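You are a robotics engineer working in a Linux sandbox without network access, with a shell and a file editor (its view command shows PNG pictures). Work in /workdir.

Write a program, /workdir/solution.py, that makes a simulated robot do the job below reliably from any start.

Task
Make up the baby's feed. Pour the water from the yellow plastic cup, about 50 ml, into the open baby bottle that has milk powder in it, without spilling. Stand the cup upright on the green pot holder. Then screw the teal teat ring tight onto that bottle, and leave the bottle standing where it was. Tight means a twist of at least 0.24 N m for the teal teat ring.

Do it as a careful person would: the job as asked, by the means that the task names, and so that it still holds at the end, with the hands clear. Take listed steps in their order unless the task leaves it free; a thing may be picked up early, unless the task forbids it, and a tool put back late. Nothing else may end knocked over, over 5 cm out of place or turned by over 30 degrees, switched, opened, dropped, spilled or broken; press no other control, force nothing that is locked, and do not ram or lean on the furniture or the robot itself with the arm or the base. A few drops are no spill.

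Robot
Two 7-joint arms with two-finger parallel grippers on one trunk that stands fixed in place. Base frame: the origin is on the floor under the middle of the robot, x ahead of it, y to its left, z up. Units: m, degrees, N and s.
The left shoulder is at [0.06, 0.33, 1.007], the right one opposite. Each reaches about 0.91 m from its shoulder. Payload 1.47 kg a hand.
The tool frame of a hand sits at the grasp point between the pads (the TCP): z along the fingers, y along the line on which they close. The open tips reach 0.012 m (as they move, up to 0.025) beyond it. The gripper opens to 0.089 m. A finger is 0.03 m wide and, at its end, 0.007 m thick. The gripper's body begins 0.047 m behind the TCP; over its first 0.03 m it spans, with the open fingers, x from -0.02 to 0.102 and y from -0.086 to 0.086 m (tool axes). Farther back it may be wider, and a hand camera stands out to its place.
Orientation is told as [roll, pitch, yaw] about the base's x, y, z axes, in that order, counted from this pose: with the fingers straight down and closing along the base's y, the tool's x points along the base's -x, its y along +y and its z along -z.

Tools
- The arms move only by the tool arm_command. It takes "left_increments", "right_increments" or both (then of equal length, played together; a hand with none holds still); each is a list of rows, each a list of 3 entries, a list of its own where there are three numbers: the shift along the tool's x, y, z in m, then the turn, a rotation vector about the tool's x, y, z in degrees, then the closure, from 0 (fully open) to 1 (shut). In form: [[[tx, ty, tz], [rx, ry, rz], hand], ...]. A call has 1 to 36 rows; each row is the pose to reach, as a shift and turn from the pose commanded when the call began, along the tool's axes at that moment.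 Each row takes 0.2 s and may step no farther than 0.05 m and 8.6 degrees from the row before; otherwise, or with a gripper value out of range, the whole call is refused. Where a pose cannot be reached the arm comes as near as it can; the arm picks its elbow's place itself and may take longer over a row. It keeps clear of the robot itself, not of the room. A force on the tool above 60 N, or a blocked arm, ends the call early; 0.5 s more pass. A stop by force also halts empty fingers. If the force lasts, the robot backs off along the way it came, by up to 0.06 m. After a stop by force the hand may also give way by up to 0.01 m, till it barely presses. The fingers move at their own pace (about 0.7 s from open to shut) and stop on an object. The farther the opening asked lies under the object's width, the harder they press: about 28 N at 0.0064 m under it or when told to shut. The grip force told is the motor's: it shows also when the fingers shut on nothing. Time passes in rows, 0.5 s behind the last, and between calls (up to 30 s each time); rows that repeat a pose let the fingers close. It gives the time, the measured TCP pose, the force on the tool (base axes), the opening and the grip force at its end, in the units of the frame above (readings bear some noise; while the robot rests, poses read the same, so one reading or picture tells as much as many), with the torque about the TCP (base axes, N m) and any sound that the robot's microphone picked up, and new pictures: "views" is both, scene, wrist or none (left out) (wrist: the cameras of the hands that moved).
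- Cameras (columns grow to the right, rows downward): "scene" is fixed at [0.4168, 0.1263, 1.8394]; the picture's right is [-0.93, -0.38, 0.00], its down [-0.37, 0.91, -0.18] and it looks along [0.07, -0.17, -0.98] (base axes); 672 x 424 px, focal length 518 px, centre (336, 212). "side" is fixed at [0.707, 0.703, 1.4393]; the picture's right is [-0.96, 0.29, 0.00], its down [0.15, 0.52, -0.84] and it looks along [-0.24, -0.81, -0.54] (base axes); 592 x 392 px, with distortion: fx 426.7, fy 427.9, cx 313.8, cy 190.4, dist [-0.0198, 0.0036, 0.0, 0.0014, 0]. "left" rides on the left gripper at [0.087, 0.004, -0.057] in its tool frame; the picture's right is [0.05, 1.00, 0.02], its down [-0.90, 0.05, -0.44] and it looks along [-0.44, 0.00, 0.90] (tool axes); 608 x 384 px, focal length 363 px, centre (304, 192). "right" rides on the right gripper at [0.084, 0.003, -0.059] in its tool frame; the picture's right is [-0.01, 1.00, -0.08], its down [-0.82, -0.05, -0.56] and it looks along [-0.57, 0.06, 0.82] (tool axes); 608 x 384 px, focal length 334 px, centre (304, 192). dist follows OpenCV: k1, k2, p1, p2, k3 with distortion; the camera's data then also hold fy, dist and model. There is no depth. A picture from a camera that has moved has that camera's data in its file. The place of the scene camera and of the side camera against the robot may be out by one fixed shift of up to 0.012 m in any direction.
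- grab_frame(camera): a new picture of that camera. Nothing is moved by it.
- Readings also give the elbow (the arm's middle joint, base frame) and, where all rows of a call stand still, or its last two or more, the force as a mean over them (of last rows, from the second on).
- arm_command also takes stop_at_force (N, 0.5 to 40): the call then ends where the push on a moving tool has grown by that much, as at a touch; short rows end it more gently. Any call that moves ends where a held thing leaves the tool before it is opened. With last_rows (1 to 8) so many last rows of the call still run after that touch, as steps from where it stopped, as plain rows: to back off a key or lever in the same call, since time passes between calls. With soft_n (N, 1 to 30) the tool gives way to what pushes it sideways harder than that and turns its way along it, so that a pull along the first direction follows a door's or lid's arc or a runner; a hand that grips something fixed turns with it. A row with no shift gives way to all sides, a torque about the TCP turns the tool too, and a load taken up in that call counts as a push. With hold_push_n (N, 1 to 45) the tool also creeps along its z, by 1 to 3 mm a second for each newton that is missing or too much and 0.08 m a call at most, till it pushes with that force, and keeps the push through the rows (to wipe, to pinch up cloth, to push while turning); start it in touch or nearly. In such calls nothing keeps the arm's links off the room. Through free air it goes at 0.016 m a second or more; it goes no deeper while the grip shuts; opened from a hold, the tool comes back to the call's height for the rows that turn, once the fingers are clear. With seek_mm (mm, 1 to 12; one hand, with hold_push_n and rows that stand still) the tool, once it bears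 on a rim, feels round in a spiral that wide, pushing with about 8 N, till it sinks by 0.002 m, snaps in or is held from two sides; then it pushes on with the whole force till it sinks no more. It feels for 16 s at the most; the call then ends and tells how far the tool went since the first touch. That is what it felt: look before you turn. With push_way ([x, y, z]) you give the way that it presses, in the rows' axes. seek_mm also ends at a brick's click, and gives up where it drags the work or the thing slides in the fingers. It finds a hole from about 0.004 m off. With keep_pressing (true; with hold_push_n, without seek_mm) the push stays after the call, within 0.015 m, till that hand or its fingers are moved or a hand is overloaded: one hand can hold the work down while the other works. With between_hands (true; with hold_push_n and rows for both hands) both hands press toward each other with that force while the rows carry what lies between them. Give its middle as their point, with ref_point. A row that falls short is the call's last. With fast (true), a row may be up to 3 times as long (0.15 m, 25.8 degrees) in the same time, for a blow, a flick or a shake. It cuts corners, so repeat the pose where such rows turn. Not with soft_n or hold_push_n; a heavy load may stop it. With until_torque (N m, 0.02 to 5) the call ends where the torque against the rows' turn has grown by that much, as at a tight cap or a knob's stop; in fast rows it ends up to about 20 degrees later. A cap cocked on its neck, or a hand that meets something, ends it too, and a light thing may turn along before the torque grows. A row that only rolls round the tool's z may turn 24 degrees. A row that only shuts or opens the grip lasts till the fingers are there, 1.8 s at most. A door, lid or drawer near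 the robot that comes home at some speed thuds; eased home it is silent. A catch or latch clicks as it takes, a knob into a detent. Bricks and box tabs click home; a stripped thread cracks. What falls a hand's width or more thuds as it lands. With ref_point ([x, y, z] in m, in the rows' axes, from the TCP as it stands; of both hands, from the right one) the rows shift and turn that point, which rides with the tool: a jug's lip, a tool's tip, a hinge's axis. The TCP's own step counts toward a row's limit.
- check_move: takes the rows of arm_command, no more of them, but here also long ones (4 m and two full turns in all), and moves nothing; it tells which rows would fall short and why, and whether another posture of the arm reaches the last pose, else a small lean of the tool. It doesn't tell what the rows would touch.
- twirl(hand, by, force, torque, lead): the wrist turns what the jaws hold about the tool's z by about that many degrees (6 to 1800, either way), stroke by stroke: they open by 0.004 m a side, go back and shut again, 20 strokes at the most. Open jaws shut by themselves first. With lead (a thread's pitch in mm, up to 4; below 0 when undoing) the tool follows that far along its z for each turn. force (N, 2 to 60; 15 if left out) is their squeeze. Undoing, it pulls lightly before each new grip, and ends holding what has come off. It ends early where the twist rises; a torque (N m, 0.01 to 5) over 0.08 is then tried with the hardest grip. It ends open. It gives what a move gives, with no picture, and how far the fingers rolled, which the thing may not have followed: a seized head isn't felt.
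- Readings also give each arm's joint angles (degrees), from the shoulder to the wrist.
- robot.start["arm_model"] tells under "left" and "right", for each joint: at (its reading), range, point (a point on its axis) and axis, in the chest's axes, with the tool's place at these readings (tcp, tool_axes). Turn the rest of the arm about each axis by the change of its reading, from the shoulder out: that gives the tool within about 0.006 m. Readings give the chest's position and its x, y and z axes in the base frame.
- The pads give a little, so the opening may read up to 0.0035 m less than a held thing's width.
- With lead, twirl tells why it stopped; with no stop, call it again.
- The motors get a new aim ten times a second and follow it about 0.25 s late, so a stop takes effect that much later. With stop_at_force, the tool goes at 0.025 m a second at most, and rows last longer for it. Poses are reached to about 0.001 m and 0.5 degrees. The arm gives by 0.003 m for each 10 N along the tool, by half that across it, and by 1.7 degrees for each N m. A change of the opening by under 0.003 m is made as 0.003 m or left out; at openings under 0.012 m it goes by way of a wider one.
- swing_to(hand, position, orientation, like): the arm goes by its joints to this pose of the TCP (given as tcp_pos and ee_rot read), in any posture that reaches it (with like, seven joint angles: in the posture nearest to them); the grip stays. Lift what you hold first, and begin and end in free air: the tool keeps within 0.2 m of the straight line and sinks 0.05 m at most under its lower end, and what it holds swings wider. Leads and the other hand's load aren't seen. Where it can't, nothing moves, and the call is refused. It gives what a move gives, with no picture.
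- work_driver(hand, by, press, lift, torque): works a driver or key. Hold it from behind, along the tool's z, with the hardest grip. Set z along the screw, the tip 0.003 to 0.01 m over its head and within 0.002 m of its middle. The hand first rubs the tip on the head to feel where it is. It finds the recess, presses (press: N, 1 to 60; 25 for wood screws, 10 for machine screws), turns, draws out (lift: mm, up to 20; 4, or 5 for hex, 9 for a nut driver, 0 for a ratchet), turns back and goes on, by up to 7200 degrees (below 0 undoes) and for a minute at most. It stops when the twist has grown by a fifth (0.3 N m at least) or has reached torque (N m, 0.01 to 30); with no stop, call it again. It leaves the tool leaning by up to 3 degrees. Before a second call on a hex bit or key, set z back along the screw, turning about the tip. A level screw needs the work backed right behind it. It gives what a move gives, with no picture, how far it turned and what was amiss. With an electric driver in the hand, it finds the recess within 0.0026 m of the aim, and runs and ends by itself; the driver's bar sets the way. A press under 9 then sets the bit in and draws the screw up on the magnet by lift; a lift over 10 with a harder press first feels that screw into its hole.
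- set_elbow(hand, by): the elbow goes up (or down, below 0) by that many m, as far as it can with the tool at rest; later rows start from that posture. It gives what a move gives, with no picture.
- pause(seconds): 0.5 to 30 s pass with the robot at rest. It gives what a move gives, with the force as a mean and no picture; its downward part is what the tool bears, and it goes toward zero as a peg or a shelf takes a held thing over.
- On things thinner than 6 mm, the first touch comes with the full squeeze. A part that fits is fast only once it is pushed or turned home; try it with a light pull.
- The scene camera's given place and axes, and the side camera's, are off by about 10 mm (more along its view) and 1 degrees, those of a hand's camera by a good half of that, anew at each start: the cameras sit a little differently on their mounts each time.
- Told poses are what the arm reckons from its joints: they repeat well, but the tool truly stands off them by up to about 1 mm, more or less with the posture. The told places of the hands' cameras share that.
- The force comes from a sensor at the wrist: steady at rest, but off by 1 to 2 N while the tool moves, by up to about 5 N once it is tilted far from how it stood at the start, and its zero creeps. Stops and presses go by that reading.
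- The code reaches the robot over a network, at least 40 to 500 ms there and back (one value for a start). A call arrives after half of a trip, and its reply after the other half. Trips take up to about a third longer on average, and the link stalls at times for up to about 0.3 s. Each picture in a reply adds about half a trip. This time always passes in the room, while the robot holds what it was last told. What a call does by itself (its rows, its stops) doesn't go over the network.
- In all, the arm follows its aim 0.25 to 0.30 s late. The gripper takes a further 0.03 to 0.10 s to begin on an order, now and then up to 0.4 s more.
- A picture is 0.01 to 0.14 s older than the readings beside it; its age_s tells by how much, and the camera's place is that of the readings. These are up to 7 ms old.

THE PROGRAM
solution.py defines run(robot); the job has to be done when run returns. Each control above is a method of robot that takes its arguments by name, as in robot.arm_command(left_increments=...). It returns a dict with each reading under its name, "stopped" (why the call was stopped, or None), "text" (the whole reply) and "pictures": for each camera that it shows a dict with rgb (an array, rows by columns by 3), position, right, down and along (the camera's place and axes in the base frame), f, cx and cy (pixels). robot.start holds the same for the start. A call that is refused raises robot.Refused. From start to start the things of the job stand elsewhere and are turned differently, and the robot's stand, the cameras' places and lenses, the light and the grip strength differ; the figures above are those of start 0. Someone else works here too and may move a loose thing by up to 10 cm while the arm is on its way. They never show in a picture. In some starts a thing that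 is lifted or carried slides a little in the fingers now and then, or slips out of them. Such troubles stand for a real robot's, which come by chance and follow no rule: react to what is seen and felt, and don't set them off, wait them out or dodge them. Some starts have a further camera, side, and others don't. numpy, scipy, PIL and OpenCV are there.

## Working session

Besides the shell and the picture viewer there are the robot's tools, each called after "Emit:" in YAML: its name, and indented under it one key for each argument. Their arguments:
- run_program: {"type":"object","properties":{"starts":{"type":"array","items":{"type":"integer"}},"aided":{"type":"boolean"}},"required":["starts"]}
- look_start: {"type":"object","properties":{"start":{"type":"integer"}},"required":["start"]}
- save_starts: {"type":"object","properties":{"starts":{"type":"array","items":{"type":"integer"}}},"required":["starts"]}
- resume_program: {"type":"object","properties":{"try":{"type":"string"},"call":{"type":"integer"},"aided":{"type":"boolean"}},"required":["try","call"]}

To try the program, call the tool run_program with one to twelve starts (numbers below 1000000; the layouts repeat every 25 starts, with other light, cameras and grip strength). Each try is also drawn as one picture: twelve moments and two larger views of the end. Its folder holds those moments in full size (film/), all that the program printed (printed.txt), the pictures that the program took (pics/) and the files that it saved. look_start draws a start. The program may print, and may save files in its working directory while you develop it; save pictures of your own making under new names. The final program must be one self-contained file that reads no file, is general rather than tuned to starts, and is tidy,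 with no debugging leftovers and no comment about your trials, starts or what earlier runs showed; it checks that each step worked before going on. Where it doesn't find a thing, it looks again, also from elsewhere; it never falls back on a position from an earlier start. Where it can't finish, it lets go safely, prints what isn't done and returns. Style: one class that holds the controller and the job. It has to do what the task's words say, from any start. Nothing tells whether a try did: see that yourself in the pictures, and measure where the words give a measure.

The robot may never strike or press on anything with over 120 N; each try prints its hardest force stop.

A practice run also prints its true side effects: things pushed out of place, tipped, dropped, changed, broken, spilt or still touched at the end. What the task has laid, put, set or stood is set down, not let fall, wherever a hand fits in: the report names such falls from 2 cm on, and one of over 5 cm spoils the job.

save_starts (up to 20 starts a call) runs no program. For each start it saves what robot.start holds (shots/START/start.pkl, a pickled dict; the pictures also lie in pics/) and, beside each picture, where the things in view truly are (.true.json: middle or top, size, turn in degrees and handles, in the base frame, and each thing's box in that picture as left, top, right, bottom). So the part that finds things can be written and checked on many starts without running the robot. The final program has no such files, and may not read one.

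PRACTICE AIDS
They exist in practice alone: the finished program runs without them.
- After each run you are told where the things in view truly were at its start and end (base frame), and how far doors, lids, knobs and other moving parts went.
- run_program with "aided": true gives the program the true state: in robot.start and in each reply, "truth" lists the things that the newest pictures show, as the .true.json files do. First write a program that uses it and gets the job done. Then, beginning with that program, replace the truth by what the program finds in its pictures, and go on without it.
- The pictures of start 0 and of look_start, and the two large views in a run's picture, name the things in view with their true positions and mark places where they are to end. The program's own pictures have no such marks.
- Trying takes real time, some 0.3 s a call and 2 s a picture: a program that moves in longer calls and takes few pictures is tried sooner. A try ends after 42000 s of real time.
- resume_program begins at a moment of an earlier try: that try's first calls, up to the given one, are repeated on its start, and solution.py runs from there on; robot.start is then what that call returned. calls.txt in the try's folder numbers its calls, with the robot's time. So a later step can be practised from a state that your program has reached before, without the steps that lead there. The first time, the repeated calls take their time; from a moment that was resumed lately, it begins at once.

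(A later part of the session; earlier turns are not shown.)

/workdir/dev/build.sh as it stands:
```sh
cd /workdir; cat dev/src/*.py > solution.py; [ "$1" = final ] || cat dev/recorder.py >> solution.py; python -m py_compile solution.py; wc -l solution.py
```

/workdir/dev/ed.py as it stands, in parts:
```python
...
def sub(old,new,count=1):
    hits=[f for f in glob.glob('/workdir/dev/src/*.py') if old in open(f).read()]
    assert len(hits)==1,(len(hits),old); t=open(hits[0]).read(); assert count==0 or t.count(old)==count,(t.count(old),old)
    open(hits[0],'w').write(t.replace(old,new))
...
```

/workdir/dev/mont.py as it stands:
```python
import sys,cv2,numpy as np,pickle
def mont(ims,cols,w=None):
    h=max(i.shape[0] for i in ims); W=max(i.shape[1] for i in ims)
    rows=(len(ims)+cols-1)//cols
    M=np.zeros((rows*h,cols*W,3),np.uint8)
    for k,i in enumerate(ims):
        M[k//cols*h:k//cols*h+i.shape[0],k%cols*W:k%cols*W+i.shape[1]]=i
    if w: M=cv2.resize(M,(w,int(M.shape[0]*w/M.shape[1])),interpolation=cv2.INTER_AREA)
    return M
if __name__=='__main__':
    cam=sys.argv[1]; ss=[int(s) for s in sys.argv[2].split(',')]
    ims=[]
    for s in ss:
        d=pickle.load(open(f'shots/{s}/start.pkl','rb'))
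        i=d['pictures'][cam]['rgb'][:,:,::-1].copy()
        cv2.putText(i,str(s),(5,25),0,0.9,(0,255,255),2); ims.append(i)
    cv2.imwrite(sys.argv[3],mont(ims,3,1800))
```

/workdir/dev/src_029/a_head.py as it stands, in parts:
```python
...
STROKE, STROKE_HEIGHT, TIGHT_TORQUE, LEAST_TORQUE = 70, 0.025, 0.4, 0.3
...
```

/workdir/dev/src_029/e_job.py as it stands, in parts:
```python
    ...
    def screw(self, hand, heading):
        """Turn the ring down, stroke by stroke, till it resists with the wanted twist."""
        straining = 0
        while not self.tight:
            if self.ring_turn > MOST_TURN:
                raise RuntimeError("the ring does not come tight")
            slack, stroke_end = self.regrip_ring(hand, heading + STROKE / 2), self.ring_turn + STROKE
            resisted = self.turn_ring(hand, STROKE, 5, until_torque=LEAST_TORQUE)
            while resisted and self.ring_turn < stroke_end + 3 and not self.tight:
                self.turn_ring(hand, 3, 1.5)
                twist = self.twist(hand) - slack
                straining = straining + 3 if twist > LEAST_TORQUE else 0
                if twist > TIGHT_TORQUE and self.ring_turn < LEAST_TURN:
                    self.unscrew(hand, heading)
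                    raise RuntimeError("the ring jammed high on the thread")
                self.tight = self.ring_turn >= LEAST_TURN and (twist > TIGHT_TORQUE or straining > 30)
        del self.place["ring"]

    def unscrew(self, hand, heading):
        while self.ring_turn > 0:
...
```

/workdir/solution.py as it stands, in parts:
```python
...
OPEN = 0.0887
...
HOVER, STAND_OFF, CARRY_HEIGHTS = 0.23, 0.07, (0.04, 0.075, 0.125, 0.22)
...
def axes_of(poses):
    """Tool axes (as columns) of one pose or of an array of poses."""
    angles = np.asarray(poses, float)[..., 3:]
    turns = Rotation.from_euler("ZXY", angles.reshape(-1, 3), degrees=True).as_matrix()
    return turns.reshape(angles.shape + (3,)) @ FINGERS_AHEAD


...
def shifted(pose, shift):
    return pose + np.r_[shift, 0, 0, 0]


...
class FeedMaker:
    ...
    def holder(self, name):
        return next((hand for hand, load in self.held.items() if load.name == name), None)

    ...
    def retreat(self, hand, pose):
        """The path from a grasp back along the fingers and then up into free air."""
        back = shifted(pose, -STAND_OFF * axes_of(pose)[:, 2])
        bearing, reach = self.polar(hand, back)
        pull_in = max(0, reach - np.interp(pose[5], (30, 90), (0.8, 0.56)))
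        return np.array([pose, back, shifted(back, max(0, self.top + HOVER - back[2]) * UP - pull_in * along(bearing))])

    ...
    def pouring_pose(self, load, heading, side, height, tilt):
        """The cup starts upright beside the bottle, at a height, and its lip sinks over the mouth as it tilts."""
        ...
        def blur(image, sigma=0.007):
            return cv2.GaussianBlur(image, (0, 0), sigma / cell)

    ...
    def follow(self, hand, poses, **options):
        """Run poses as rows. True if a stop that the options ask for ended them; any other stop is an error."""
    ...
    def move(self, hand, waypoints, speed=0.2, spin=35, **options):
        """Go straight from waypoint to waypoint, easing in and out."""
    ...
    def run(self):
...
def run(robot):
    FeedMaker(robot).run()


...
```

```bash
cd /workdir && cat dev/ed.py && sed -i '/self\.quality = /d; /self\.score = /d' dev/src/c_vision.py && sh dev/build.sh final && awk 'length>120 {print FILENAME":"FNR": "length": "$0}' dev/src/*.py; python -m pyflakes solution.py 2>&1 | head; python - <<'E'
import re
s=open('/workdir/solution.py').read()
names=set(re.findall(r'\b[A-Z][A-Z_]{2,}\b',s))
for n in sorted(names):
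    if len(re.findall(r'\b'+n+r'\b',s))<2 and 'cv2.'+n not in s: print('unused',n)
for n in re.findall(r'def (\w+)',s):
    if len(re.findall(r'\b'+n+r'\b',s))<2: print('unused def',n)
E
```

```text
import re,glob
def sub(old,new,count=1):
    hits=[f for f in glob.glob('/workdir/dev/src/*.py') if old in open(f).read()]
    assert len(hits)==1,(len(hits),old); t=open(hits[0]).read(); assert count==0 or t.count(old)==count,(t.count(old),old)
    open(hits[0],'w').write(t.replace(old,new))
def method(name,new):
    "replace method name by the text new"
    for f in glob.glob('/workdir/dev/src/*.py'):
        t=open(f).read(); m=re.search(r'^(    @staticmethod\n)?    def %s\(.*?(?=^    (?:def |@|# --)|^\S|\Z)'%name,t,re.S|re.M)
        if m: open(f,'w').write(t[:m.start()]+(new.strip('\n')+'\n\n' if new else '')+t[m.end():]); return
    raise KeyError(name)
1507 solution.py
dev/src/b_plan.py:40: 121:         gap = ndimage.map_coordinates(self.distances, np.moveaxis(index[..., [2, 0, 1]], -1, 0), order=1, mode="nearest")
dev/src/b_plan.py:67: 121:         """Follow a batch of paths in thought. Gives the last postures, and costs: infinite where a path can't be run."""
dev/src/b_plan.py:75: 123:             count = int(np.ceil(max(np.linalg.norm(change[:, :3], axis=1).max() / 0.03, np.abs(change[:, 3:]).max() / 12)))
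dev/src/b_plan.py:212: 121:         """Ways to bring the ring over the held bottle, with room for the strokes and the camera away from the holder."""
dev/src/c_vision.py:109: 121:         return np.array([row, column]) - len(scores) // 2 + np.linalg.solve(curve, slope) if flat > 0.3 * sharp else None
dev/src/c_vision.py:169: 125:                 agreement[index] = blur(pattern * rest) / np.sqrt(blur(pattern ** 2) * blur(rest ** 2) + 1e-4) * valid[index]
dev/src/d_motion.py:9: 121:             rows = [[shift, turn, 1 - self.opening[hand] / OPEN] for shift, turn in zip(shifts.tolist(), turns.tolist())]
dev/src/e_job.py:218: 123:                 self.move(hand, self.retreat(hand, shifted(self.aim[hand], STAND_OFF * axes_of(self.aim[hand])[:, 2]))[2:])
dev/src/e_job.py:277: 122:         self.follow(hand, [self.pouring_pose(load, *option, now + (tilt - now) * share) for share in shares / shares[-1]])
python3.13: No module named pyflakes
unused def __init__
```

```bash
cd /workdir && cat > dev/e1.py <<'E'
from ed import *
sub('''        gap = ndimage.map_coordinates(self.distances, np.moveaxis(index[..., [2, 0, 1]], -1, 0), order=1, mode="nearest")
''','''        index = np.moveaxis(index[..., [2, 0, 1]], -1, 0)
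        gap = ndimage.map_coordinates(self.distances, index, order=1, mode="nearest")
''')
sub('''Follow a batch of paths in thought. Gives the last postures, and costs: infinite where a path can't be run.''','''Follow a batch of paths in thought. Gives the last postures, and costs: infinite where one can't be run.''')
sub('''            count = int(np.ceil(max(np.linalg.norm(change[:, :3], axis=1).max() / 0.03, np.abs(change[:, 3:]).max() / 12)))
''','''            length, turn = np.linalg.norm(change[:, :3], axis=1).max(), np.abs(change[:, 3:]).max()
            count = int(np.ceil(max(length / 0.03, turn / 12)))
''')
sub('''Ways to bring the ring over the held bottle, with room for the strokes and the camera away from the holder.''','''Ways to bring the ring over the held bottle, with room to turn and the camera away from the holder.''')
sub('''        return np.array([row, column]) - len(scores) // 2 + np.linalg.solve(curve, slope) if flat > 0.3 * sharp else None
''','''        if flat <= 0.3 * sharp:
            return None
        return np.array([row, column]) - len(scores) // 2 + np.linalg.solve(curve, slope)
''')
sub('''                agreement[index] = blur(pattern * rest) / np.sqrt(blur(pattern ** 2) * blur(rest ** 2) + 1e-4) * valid[index]
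''','''                strength = np.sqrt(blur(pattern ** 2) * blur(rest ** 2) + 1e-4)
                agreement[index] = blur(pattern * rest) / strength * valid[index]
''')
sub('''            rows = [[shift, turn, 1 - self.opening[hand] / OPEN] for shift, turn in zip(shifts.tolist(), turns.tolist())]
''','''            closure = 1 - self.opening[hand] / OPEN
            rows = [[shift, turn, closure] for shift, turn in zip(shifts.tolist(), turns.tolist())]
''')
sub('''                self.move(hand, self.retreat(hand, shifted(self.aim[hand], STAND_OFF * axes_of(self.aim[hand])[:, 2]))[2:])
''','''                ahead = shifted(self.aim[hand], STAND_OFF * axes_of(self.aim[hand])[:, 2])
                self.move(hand, self.retreat(hand, ahead)[2:])
''')
sub('''        self.follow(hand, [self.pouring_pose(load, *option, now + (tilt - now) * share) for share in shares / shares[-1]])
''','''        tilts = now + (tilt - now) * shares / shares[-1]
        self.follow(hand, [self.pouring_pose(load, *option, tilt) for tilt in tilts])
''')
E
cd dev && python e1.py && cd .. && sh dev/build.sh final && awk 'length>120' solution.py; cp -r dev/src dev/src_030
```

```text
1515 solution.py
```

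Emit:
run_program:
  starts: [2000,2001,2006,2009,2011,2012,2014,2015,2016,2017]
  aided: false

```text
start 2000: the program ran to its end; ended at 417 s after 222 calls; force stops 0; side effects: none; picture: runs/030_start2000/film.png
truly, at the start (base frame, m): plastic cup middle [0.481, -0.121, 0.904], turned 179.0 degrees; baby bottle middle [0.619, -0.03, 0.9], turned 118.0 degrees; pot holder middle [0.645, 0.214, 0.86], turned 109.0 degrees; teal teat ring middle [0.537, -0.205, 0.881], turned -100.0 degrees
truly, at the end (base frame, m): plastic cup middle [0.647, 0.208, 0.914], turned -132.0 degrees; baby bottle middle [0.62, -0.032, 0.9], turned 116.0 degrees; pot holder middle [0.645, 0.214, 0.86], turned 109.0 degrees
truly, parts that move: kettle lid turns from 0 (shut) to 80 (open) degrees: -0 at the start, -0 to -0 on the way, -0 at the end; kettle switch turns from 0 (shut) to 12 (open) degrees: 0 at the start, 0 to 0 on the way, 0 at the end; right middle cupboard door turns from 0 (shut) to 92 (open) degrees: 0 at the start, 0 to 0 on the way, 0 at the end
The feed is made up.

start 2001: the program ran to its end; ended at 521 s after 229 calls; force stops 0; side effects: none; picture: runs/030_start2001/film.png
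truly, at the start (base frame, m): plastic cup middle [0.415, 0.072, 0.896], turned -10.0 degrees; baby bottle middle [0.609, -0.259, 0.892], turned -86.0 degrees; pot holder middle [0.67, 0.179, 0.852], turned -155.0 degrees; kettle switch middle [0.581, -0.389, 1.035], turned to 0.0 degrees (shut 0.0, open 12.0); teal teat ring middle [0.545, -0.203, 0.873], turned -115.0 degrees; kettle lid middle [0.683, -0.42, 1.031], turned to -0.0 degrees (shut 0.0, open 80.0); jar lid middle [0.607, -0.084, 0.853], turned -142.0 degrees
truly, at the end (base frame, m): plastic cup middle [0.669, 0.176, 0.907], turned 43.0 degrees; baby bottle middle [0.608, -0.259, 0.892], turned -89.0 degrees; pot holder middle [0.67, 0.179, 0.852], turned -155.0 degrees; kettle switch middle [0.581, -0.389, 1.035], turned to 0.0 degrees (shut 0.0, open 12.0)
truly, parts that move: kettle switch turns from 0 (shut) to 12 (open) degrees: 0 at the start, 0 to 0 on the way, 0 at the end; kettle lid turns from 0 (shut) to 80 (open) degrees: -0 at the start, -0 to -0 on the way, -0 at the end; ceiling light switch turns from -7 (shut) to 7 (open) degrees: 7 at the start, 7 to 7 on the way, 7 at the end; sink light switch turns from -7 (shut) to 7 (open) degrees: -7 at the start, -7 to -7 on the way, -7 at the end; left socket switch turns from -7 (shut) to 7 (open) degrees: -7 at the start, -7 to -7 on the way, -7 at the end; right socket switch turns from -7 (shut) to 7 (open) degrees: -7 at the start, -7 to -7 on the way, -7 at the end
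The feed is made up.

start 2006: the program ran to its end; ended at 534 s after 228 calls; force stops 0; side effects: none; picture: runs/030_start2006/film.png
truly, at the start (base frame, m): plastic cup middle [0.458, 0.343, 0.903], turned -131.0 degrees; baby bottle middle [0.716, 0.515, 0.899], turned 93.0 degrees; pot holder middle [0.276, 0.535, 0.858], turned 18.0 degrees
truly, at the end (base frame, m): plastic cup middle [0.279, 0.533, 0.913], turned -60.0 degrees; baby bottle middle [0.716, 0.515, 0.899], turned 97.0 degrees; pot holder middle [0.276, 0.536, 0.858], turned 18.0 degrees
truly, parts that move: ceiling light switch turns from -7 (shut) to 7 (open) degrees: 7 at the start, 7 to 7 on the way, 7 at the end; sink light switch turns from -7 (shut) to 7 (open) degrees: -7 at the start, -7 to -7 on the way, -7 at the end; left socket switch turns from -7 (shut) to 7 (open) degrees: -7 at the start, -7 to -7 on the way, -7 at the end; right socket switch turns from -7 (shut) to 7 (open) degrees: -7 at the start, -7 to -7 on the way, -7 at the end; kettle lid turns from 0 (shut) to 80 (open) degrees: -0 at the start, -0 to -0 on the way, -0 at the end; kettle switch turns from 0 (shut) to 12 (open) degrees: 0 at the start, 0 to 0 on the way, 0 at the end
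The feed is made up.

start 2009: the program ran to its end; ended at 485 s after 224 calls; force stops 0; side effects: none; picture: runs/030_start2009/film.png
truly, at the start (base frame, m): plastic cup middle [0.519, 0.064, 0.909], turned -69.0 degrees; baby bottle middle [0.812, -0.097, 0.905], turned -67.0 degrees; pot holder middle [0.792, 0.264, 0.864], turned -70.0 degrees; kettle switch middle [0.669, -0.297, 1.047], turned to 0.0 degrees (shut 0.0, open 12.0)
truly, at the end (base frame, m): plastic cup middle [0.791, 0.262, 0.919], turned -67.0 degrees; baby bottle middle [0.811, -0.098, 0.905], turned -69.0 degrees; pot holder middle [0.793, 0.264, 0.864], turned -70.0 degrees
truly, parts that move: kettle switch turns from 0 (shut) to 12 (open) degrees: 0 at the start, 0 to 0 on the way, 0 at the end; kettle lid turns from 0 (shut) to 80 (open) degrees: -0 at the start, -0 to -0 on the way, -0 at the end
The feed is made up.

start 2011: the program ran to its end; ended at 412 s after 188 calls; force stops 0; side effects: none; picture: runs/030_start2011/film.png
truly, at the start (base frame, m): plastic cup middle [0.496, -0.015, 0.89], turned 145.0 degrees; baby bottle middle [0.574, -0.157, 0.886], turned 33.0 degrees; pot holder middle [0.635, 0.223, 0.846], turned -83.0 degrees; milk powder jar middle [0.675, -0.027, 0.887], turned -55.0 degrees; teal teat ring middle [0.61, -0.257, 0.867], turned -74.0 degrees
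truly, at the end (base frame, m): plastic cup middle [0.631, 0.224, 0.901], turned 125.0 degrees; baby bottle middle [0.574, -0.157, 0.886], turned 33.0 degrees; pot holder middle [0.636, 0.223, 0.846], turned -83.0 degrees
truly, parts that move: kettle switch turns from 0 (shut) to 12 (open) degrees: 0 at the start, 0 to 0 on the way, 0 at the end; kettle lid turns from 0 (shut) to 80 (open) degrees: -0 at the start, -0 to -0 on the way, -0 at the end
The feed is made up.

start 2012: the program ran to its end; ended at 404 s after 191 calls; force stops 0; side effects: none; picture: runs/030_start2012/film.png
truly, at the start (base frame, m): plastic cup middle [0.582, 0.034, 0.891], turned -40.0 degrees; baby bottle middle [0.471, -0.149, 0.887], turned 51.0 degrees; pot holder middle [0.645, 0.228, 0.847], turned 10.0 degrees; teal teat ring middle [0.498, -0.219, 0.868], turned -52.0 degrees; milk powder jar middle [0.704, 0.011, 0.888], turned -54.0 degrees
truly, at the end (base frame, m): plastic cup middle [0.648, 0.23, 0.901], turned -35.0 degrees; baby bottle middle [0.47, -0.148, 0.887], turned 50.0 degrees; pot holder middle [0.645, 0.228, 0.847], turned 10.0 degrees; kettle switch middle [0.631, -0.491, 1.03], turned to 0.0 degrees (shut 0.0, open 12.0)
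truly, parts that move: kettle switch turns from 0 (shut) to 12 (open) degrees: 0 at the start, 0 to 0 on the way, 0 at the end; kettle lid turns from 0 (shut) to 80 (open) degrees: -0 at the start, -0 to -0 on the way, -0 at the end
The feed is made up.

start 2014: the program ran to its end; ended at 494 s after 228 calls; force stops 0; side effects: none; picture: runs/030_start2014/film.png
truly, at the start (base frame, m): plastic cup middle [0.416, 0.033, 0.903], turned 119.0 degrees; baby bottle middle [0.815, -0.042, 0.899], turned -40.0 degrees; pot holder middle [0.607, 0.288, 0.859], turned 120.0 degrees; teal teat ring middle [0.441, -0.2, 0.88], turned -81.0 degrees; milk powder jar middle [0.612, 0.082, 0.9], turned -146.0 degrees; measuring scoop middle [0.621, 0.063, 0.894], turned 123.0 degrees; jar lid middle [0.548, -0.098, 0.86], turned -80.0 degrees; kettle lid middle [0.646, -0.411, 1.038], turned to -0.0 degrees (shut 0.0, open 80.0)
truly, at the end (base frame, m): plastic cup middle [0.605, 0.282, 0.913], turned 139.0 degrees; baby bottle middle [0.814, -0.042, 0.899], turned -42.0 degrees; pot holder middle [0.607, 0.288, 0.859], turned 120.0 degrees
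truly, parts that move: kettle lid turns from 0 (shut) to 80 (open) degrees: -0 at the start, -0 to -0 on the way, -0 at the end; ceiling light switch turns from -7 (shut) to 7 (open) degrees: 7 at the start, 7 to 7 on the way, 7 at the end; sink light switch turns from -7 (shut) to 7 (open) degrees: -7 at the start, -7 to -7 on the way, -7 at the end; left socket switch turns from -7 (shut) to 7 (open) degrees: -7 at the start, -7 to -7 on the way, -7 at the end; right socket switch turns from -7 (shut) to 7 (open) degrees: -7 at the start, -7 to -7 on the way, -7 at the end; kettle switch turns from 0 (shut) to 12 (open) degrees: 0 at the start, 0 to 0 on the way, 0 at the end
The feed is made up.

start 2015: the program ran to its end; ended at 496 s after 229 calls; force stops 0; side effects: none; picture: runs/030_start2015/film.png
truly, at the start (base frame, m): plastic cup middle [0.575, -0.001, 0.901], turned -121.0 degrees; baby bottle middle [0.821, 0.093, 0.897], turned 50.0 degrees; pot holder middle [0.496, 0.326, 0.856], turned 121.0 degrees
truly, at the end (base frame, m): plastic cup middle [0.491, 0.334, 0.91], turned -123.0 degrees; baby bottle middle [0.82, 0.092, 0.897], turned 49.0 degrees; pot holder middle [0.496, 0.326, 0.856], turned 121.0 degrees
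truly, parts that move: kettle switch turns from 0 (shut) to 12 (open) degrees: 0 at the start, 0 to 0 on the way, 0 at the end; kettle lid turns from 0 (shut) to 80 (open) degrees: -0 at the start, -0 to -0 on the way, -0 at the end
The feed is made up.

start 2016: the program ran to its end; ended at 350 s after 193 calls; force stops 0; side effects: none; picture: runs/030_start2016/film.png
truly, at the start (base frame, m): plastic cup middle [0.474, 0.034, 0.892], turned 5.0 degrees; baby bottle middle [0.536, -0.178, 0.888], turned 60.0 degrees; pot holder middle [0.517, 0.228, 0.848], turned -88.0 degrees; teal teat ring middle [0.622, -0.165, 0.869], turned -30.0 degrees
truly, at the end (base frame, m): plastic cup middle [0.508, 0.22, 0.902], turned 4.0 degrees; baby bottle middle [0.536, -0.177, 0.888], turned 59.0 degrees; pot holder middle [0.517, 0.228, 0.848], turned -88.0 degrees
truly, parts that move: kettle switch turns from 0 (shut) to 12 (open) degrees: 0 at the start, 0 to 0 on the way, 0 at the end; kettle lid turns from 0 (shut) to 80 (open) degrees: -0 at the start, -0 to -0 on the way, -0 at the end
The feed is made up.

start 2017: the program ran to its end; ended at 496 s after 230 calls; force stops 0; side effects: none; picture: runs/030_start2017/film.png
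truly, at the start (base frame, m): plastic cup middle [0.51, 0.127, 0.896], turned -128.0 degrees; baby bottle middle [0.914, -0.152, 0.892], turned -130.0 degrees; pot holder middle [0.727, 0.338, 0.851], turned 96.0 degrees; teal teat ring middle [0.651, -0.166, 0.873], turned -130.0 degrees
truly, at the end (base frame, m): plastic cup middle [0.73, 0.327, 0.906], turned -94.0 degrees; baby bottle middle [0.913, -0.151, 0.892], turned -135.0 degrees; pot holder middle [0.728, 0.339, 0.851], turned 95.0 degrees
truly, parts that move: sink light switch turns from -7 (shut) to 7 (open) degrees: -7 at the start, -7 to -7 on the way, -7 at the end; ceiling light switch turns from -7 (shut) to 7 (open) degrees: 7 at the start, 7 to 7 on the way, 7 at the end; left socket switch turns from -7 (shut) to 7 (open) degrees: -7 at the start, -7 to -7 on the way, -7 at the end; right socket switch turns from -7 (shut) to 7 (open) degrees: -7 at the start, -7 to -7 on the way, -7 at the end; kettle switch turns from 0 (shut) to 12 (open) degrees: 0 at the start, 0 to 0 on the way, 0 at the end; kettle lid turns from 0 (shut) to 80 (open) degrees: -0 at the start, -0 to -0 on the way, -0 at the end
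The feed is made up.
```

View /workdir/runs/030_start2000/film.png

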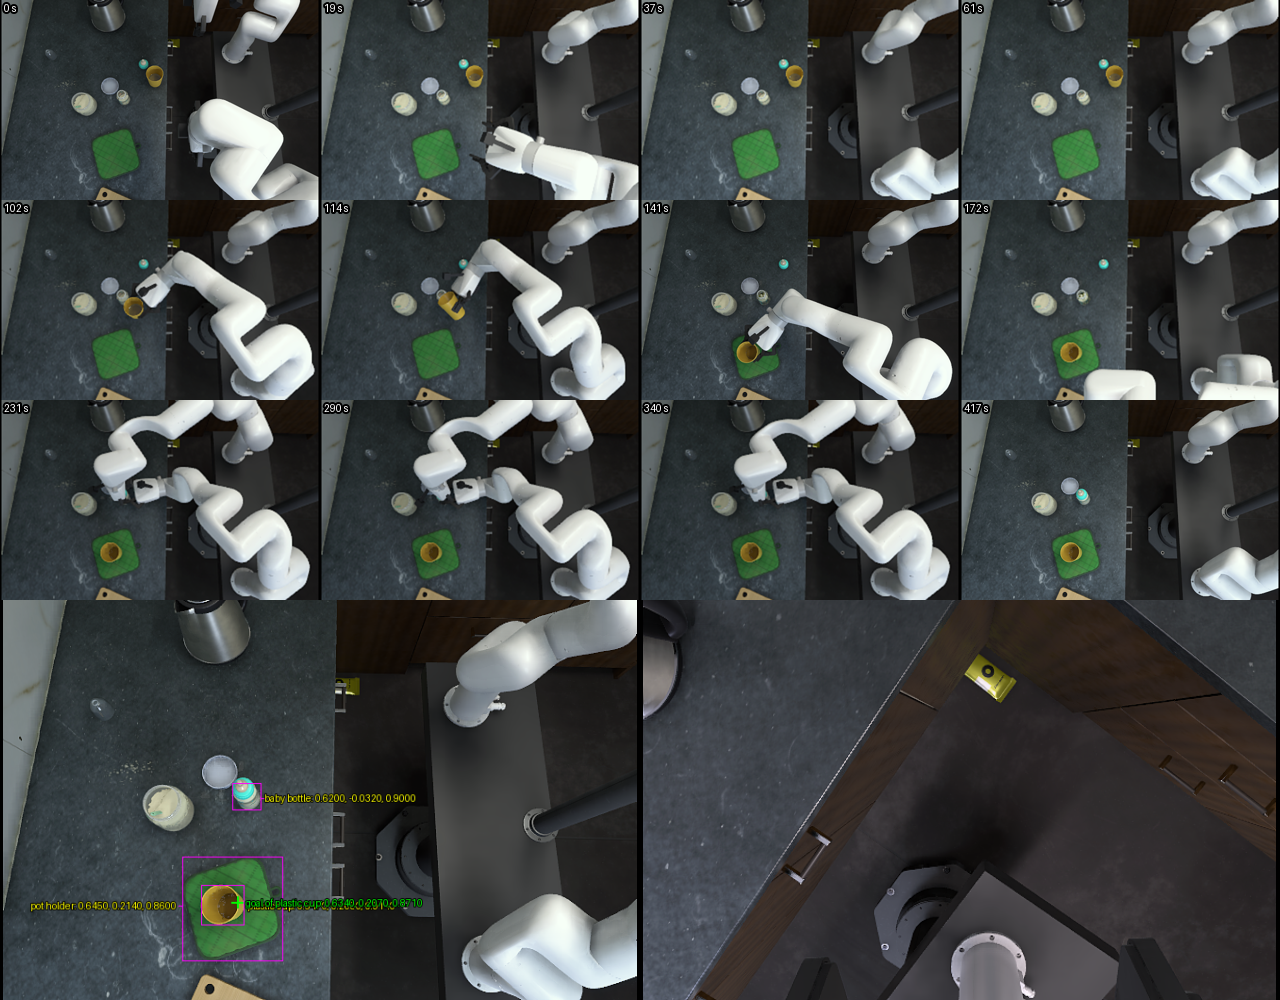

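```bash
cd /workdir; ls runs/030_start2000 runs/030_start2000/film; ls runs/030_start2000/pics | grep png | tr '\n' ' '; tail -30 runs/030_start2000/calls.txt | cut -c1-220; cat dev/pics.py
```

```text
runs/030_start2000:
calls.txt
film
film.png
pics
printed.txt
solution.py

runs/030_start2000/film:
00_0s.png
01_19s.png
02_37s.png
03_61s.png
04_102s.png
05_114s.png
06_141s.png
07_172s.png
08_231s.png
09_290s.png
10_340s.png
11_417s.png
000_left.png 000_right.png 000_scene.png 000_side.png 004_scene.png 006_left.png 008_left.png 011_left.png 013_left.png 016_left.png 018_left.png 021_left.png 023_left.png 026_left.png 030_right.png 032_right.png 034_right.png 037_right.png 039_right.png 042_right.png 044_right.png 047_right.png 049_right.png 058_left.png 060_left.png 066_scene.png 068_right.png 071_left.png 075_left.png 078_left.png 085_left.png 088_left.png 091_scene.png 094_right.png 098_left.png 104_left.png 113_left.png 115_left.png 123_right.png 126_right.png 131_right.png 133_left.png 134_right.png 139_right.png 250_right.png 255_left.png 193 373.5 s arm_command
194 376.9 s arm_command
195 378.0 s arm_command
196 381.4 s arm_command
197 382.5 s pause
198 383.6 s arm_command
199 385.0 s arm_command
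200 386.0 s arm_command
201 387.1 s pause
202 388.2 s arm_command
203 389.3 s pause
204 390.3 s arm_command
205 391.4 s pause
206 392.4 s arm_command
207 393.5 s pause
208 394.6 s arm_command
209 395.7 s pause
210 396.7 s arm_command
211 397.8 s pause
212 398.9 s arm_command
213 400.9 s arm_command
214 401.0 s grab_frame
215 402.5 s arm_command
216 405.7 s swing_to
217 406.9 s arm_command
218 409.0 s arm_command
219 409.1 s grab_frame
220 411.2 s arm_command
221 414.2 s swing_to
222 416.5 s swing_to
import sys,pickle,cv2; sys.path.insert(0,'dev')
from mont import mont
ims=[]
for a in sys.argv[2:]:
    run,idx=a.split(':'); S=pickle.load(open(f'runs/{run.replace("_","_start")}/shots.pkl','rb'))
    for i in idx.split(','):
        for j in ([k for k,p in enumerate(S) if i in p['tag']] if not i[0].isdigit() else range(int(i.split('-')[0]),int(i.split('-')[-1])+1)):
            im=S[j]['rgb'][:,:,::-1].copy(); cv2.putText(im,f'{run[4:]} {j} '+' '.join(S[j]['tag'][-2:]),(5,25),0,0.8,(255,0,255),2); ims.append(cv2.resize(im,(608,384)))
c=int(sys.argv[1]); cv2.imwrite('dev/m1.png',mont(ims,c,min(1800,608*c)))
```

```bash
cd /workdir && cat dev/mont.py; cat > dev/fin.py <<'E'
import sys,glob,cv2,numpy as np,json,os
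# crops round the bottle in the last hand pictures + final scene
rows=[]
for d in sorted(glob.glob('runs/%s_start*'%sys.argv[1])):
    ps=sorted(p for p in glob.glob(d+'/pics/*.png') if 'left' in p or 'right' in p)
    def crop(p,lo,hi,half=(130,130),dy=0,smin=70):
        im=cv2.imread(p); h=cv2.cvtColor(im,cv2.COLOR_BGR2HSV); m=cv2.inRange(h,(lo,smin,50),(hi,255,255))
        m=cv2.morphologyEx(m,cv2.MORPH_OPEN,np.ones((5,5)))
        n,l,st,c=cv2.connectedComponentsWithStats(m)
        x,y=(c[1+st[1:,4].argmax()] if n>1 else (300,190)); y+=dy
        im=cv2.copyMakeBorder(im,300,300,300,300,cv2.BORDER_CONSTANT)
        return im[int(y)+300-half[1]:int(y)+300+half[1],int(x)+300-half[0]:int(x)+300+half[0]]
    a=crop(ps[-1],72,100,(110,130),45)
    s=cv2.imread(sorted(glob.glob(d+'/film/*.png'))[-1]); s=cv2.resize(s,(412,260))
    im=np.hstack([s,a]); cv2.putText(im,d[-4:],(5,22),0,0.7,(255,0,255),2); rows.append(im)
while len(rows)%3: rows.append(rows[0]*0)
cv2.imwrite('dev/m1.png',np.vstack([np.hstack(rows[i:i+3]) for i in range(0,len(rows),3)]))
E
python dev/fin.py 030
```

```text
import sys,cv2,numpy as np,pickle
def mont(ims,cols,w=None):
    h=max(i.shape[0] for i in ims); W=max(i.shape[1] for i in ims)
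    rows=(len(ims)+cols-1)//cols
    M=np.zeros((rows*h,cols*W,3),np.uint8)
    for k,i in enumerate(ims):
        M[k//cols*h:k//cols*h+i.shape[0],k%cols*W:k%cols*W+i.shape[1]]=i
    if w: M=cv2.resize(M,(w,int(M.shape[0]*w/M.shape[1])),interpolation=cv2.INTER_AREA)
    return M
if __name__=='__main__':
    cam=sys.argv[1]; ss=[int(s) for s in sys.argv[2].split(',')]
    ims=[]
    for s in ss:
        d=pickle.load(open(f'shots/{s}/start.pkl','rb'))
        i=d['pictures'][cam]['rgb'][:,:,::-1].copy()
        cv2.putText(i,str(s),(5,25),0,0.9,(0,255,255),2); ims.append(i)
    cv2.imwrite(sys.argv[3],mont(ims,3,1800))
```

View /workdir/dev/m1.png

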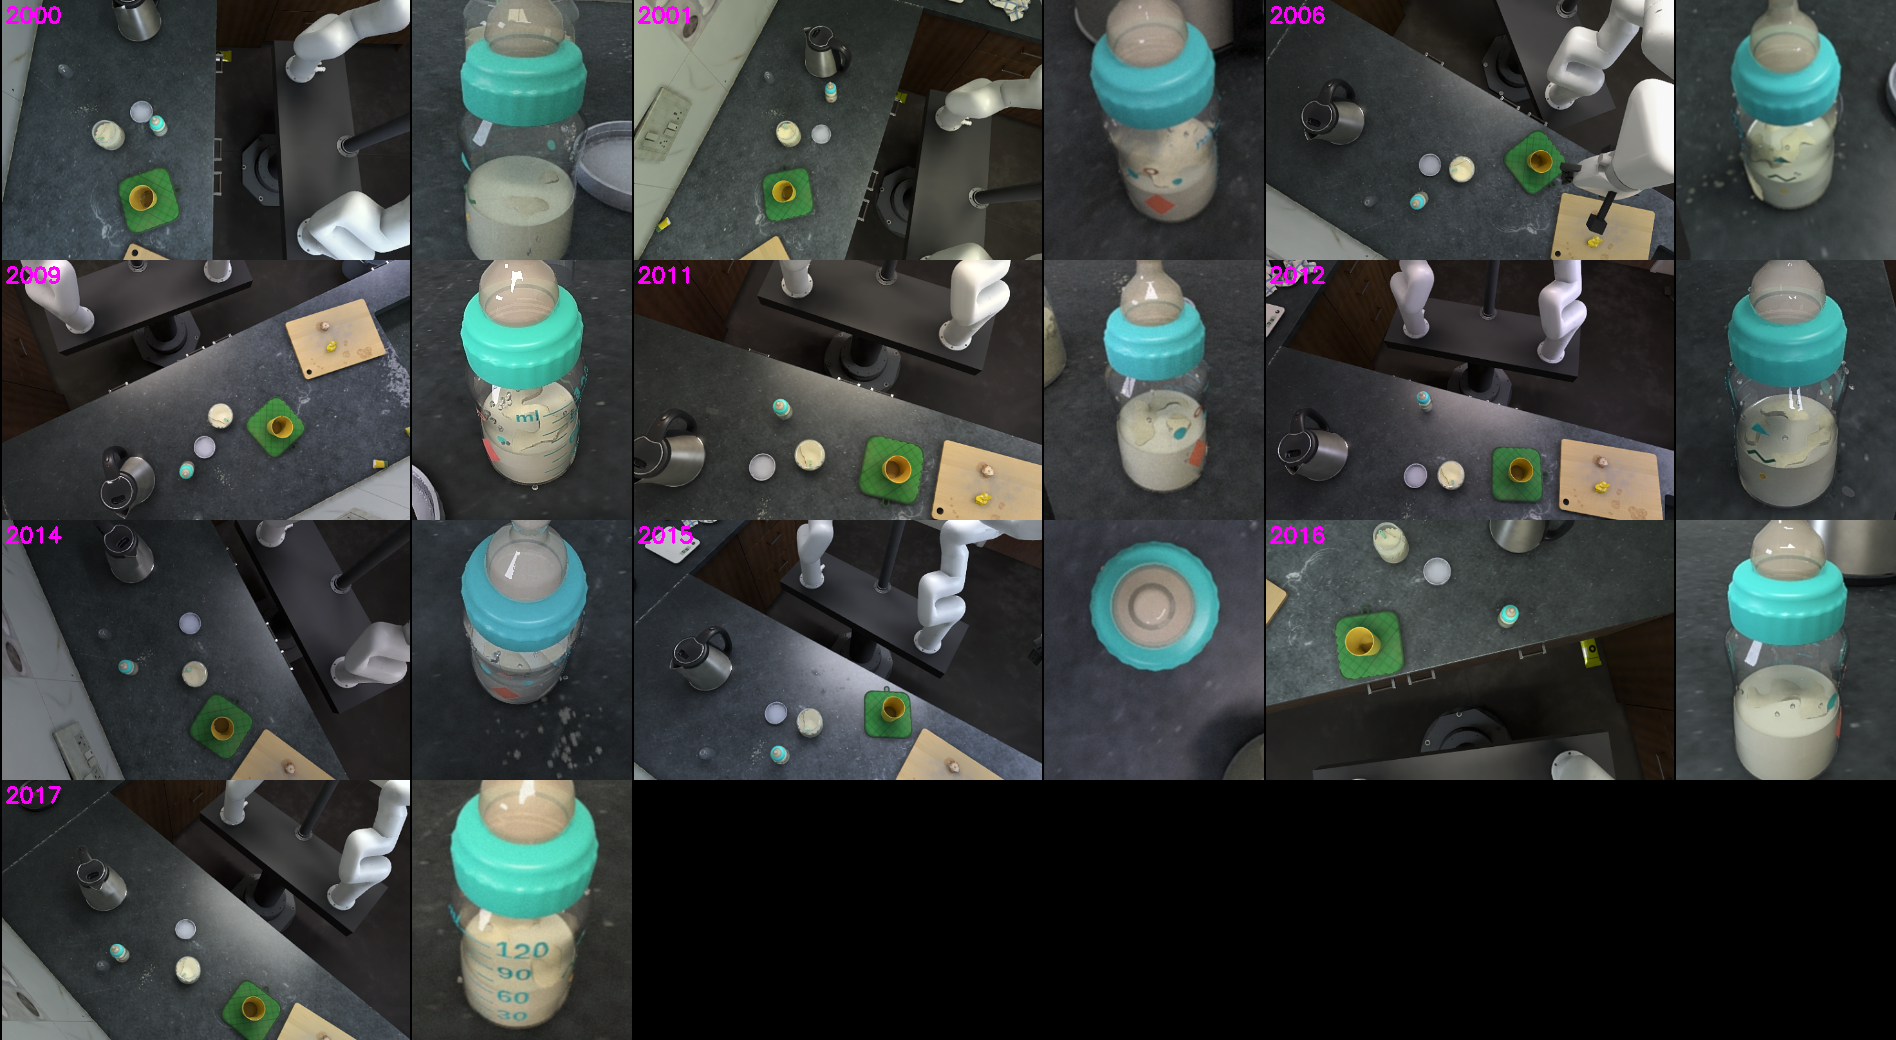

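```bash
cd /workdir && cat > dev/e1.py <<'E'
from ed import *
sub('''(twist > TIGHT_TORQUE or straining > 30)
        del self.place["ring"]
''','''(twist > TIGHT_TORQUE or straining > 30)
        del self.place["ring"]
        print(f"The ring is tight at {twist:.2f} N m after {self.ring_turn:.0f} degrees.")
''')
E
cd dev && python e1.py && cd .. && sh dev/build.sh && cat > dev/moved.py <<'E'
import sys,glob,cv2,numpy as np
for d in sorted(glob.glob('runs/%s_start*'%sys.argv[1])):
    fs=sorted(glob.glob(d+'/film/*.png')); out=[]
    for lo,hi,s in((12,30,140),(72,100,80),(45,70,70)):
        row=[]
        for p in fs[:5]:
            h=cv2.cvtColor(cv2.imread(p),cv2.COLOR_BGR2HSV); m=cv2.inRange(h,(lo,s,60),(hi,255,255)); m=cv2.morphologyEx(m,cv2.MORPH_CLOSE,np.ones((9,9)))
            n,l,st,c=cv2.connectedComponentsWithStats(m); row.append('%d,%d'%tuple(c[1+st[1:,4].argmax()]) if n>1 else '-')
        out.append(' '.join(row[:4]))
    print(d[-4:],' | '.join(out))
E
python dev/moved.py 030
```

```text
1571 solution.py
2000 308,150 308,150 308,150 308,150 | 286,128 286,128 286,128 286,128 | 230,308 230,307 231,307 231,307
2001 353,274 353,274 353,274 353,274 | 325,170 326,171 326,171 326,171 | 240,299 216,329 241,298 241,298
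2006 320,195 320,195 320,195 320,195 | 239,188 239,188 239,188 239,188 | 421,248 399,257 420,248 420,248
2009 308,173 308,171 308,171 308,171 | 258,260 258,260 258,260 258,260 | 427,256 427,256 427,256 427,256
2011 313,210 312,210 312,210 312,210 | 186,233 186,233 186,233 186,233 | 403,322 402,322 402,322 403,322
2012 312,271 312,272 312,272 312,271 | 221,227 221,228 221,227 221,228 | 393,329 392,329 392,329 393,329
2014 372,174 372,175 372,175 372,175 | 316,103 316,103 316,103 316,103 | 344,317 343,317 344,317 343,317
2015 260,243 260,243 260,243 260,243 | 202,223 202,222 202,222 202,222 | 397,298 396,298 396,299 396,299
2016 261,188 262,188 262,189 262,188 | 363,109 363,109 363,109 363,109 | 159,172 163,192 163,192 163,192
2017 386,220 387,219 386,220 386,220 | 262,193 262,193 262,193 262,193 | 390,355 390,356 390,355 390,355
```

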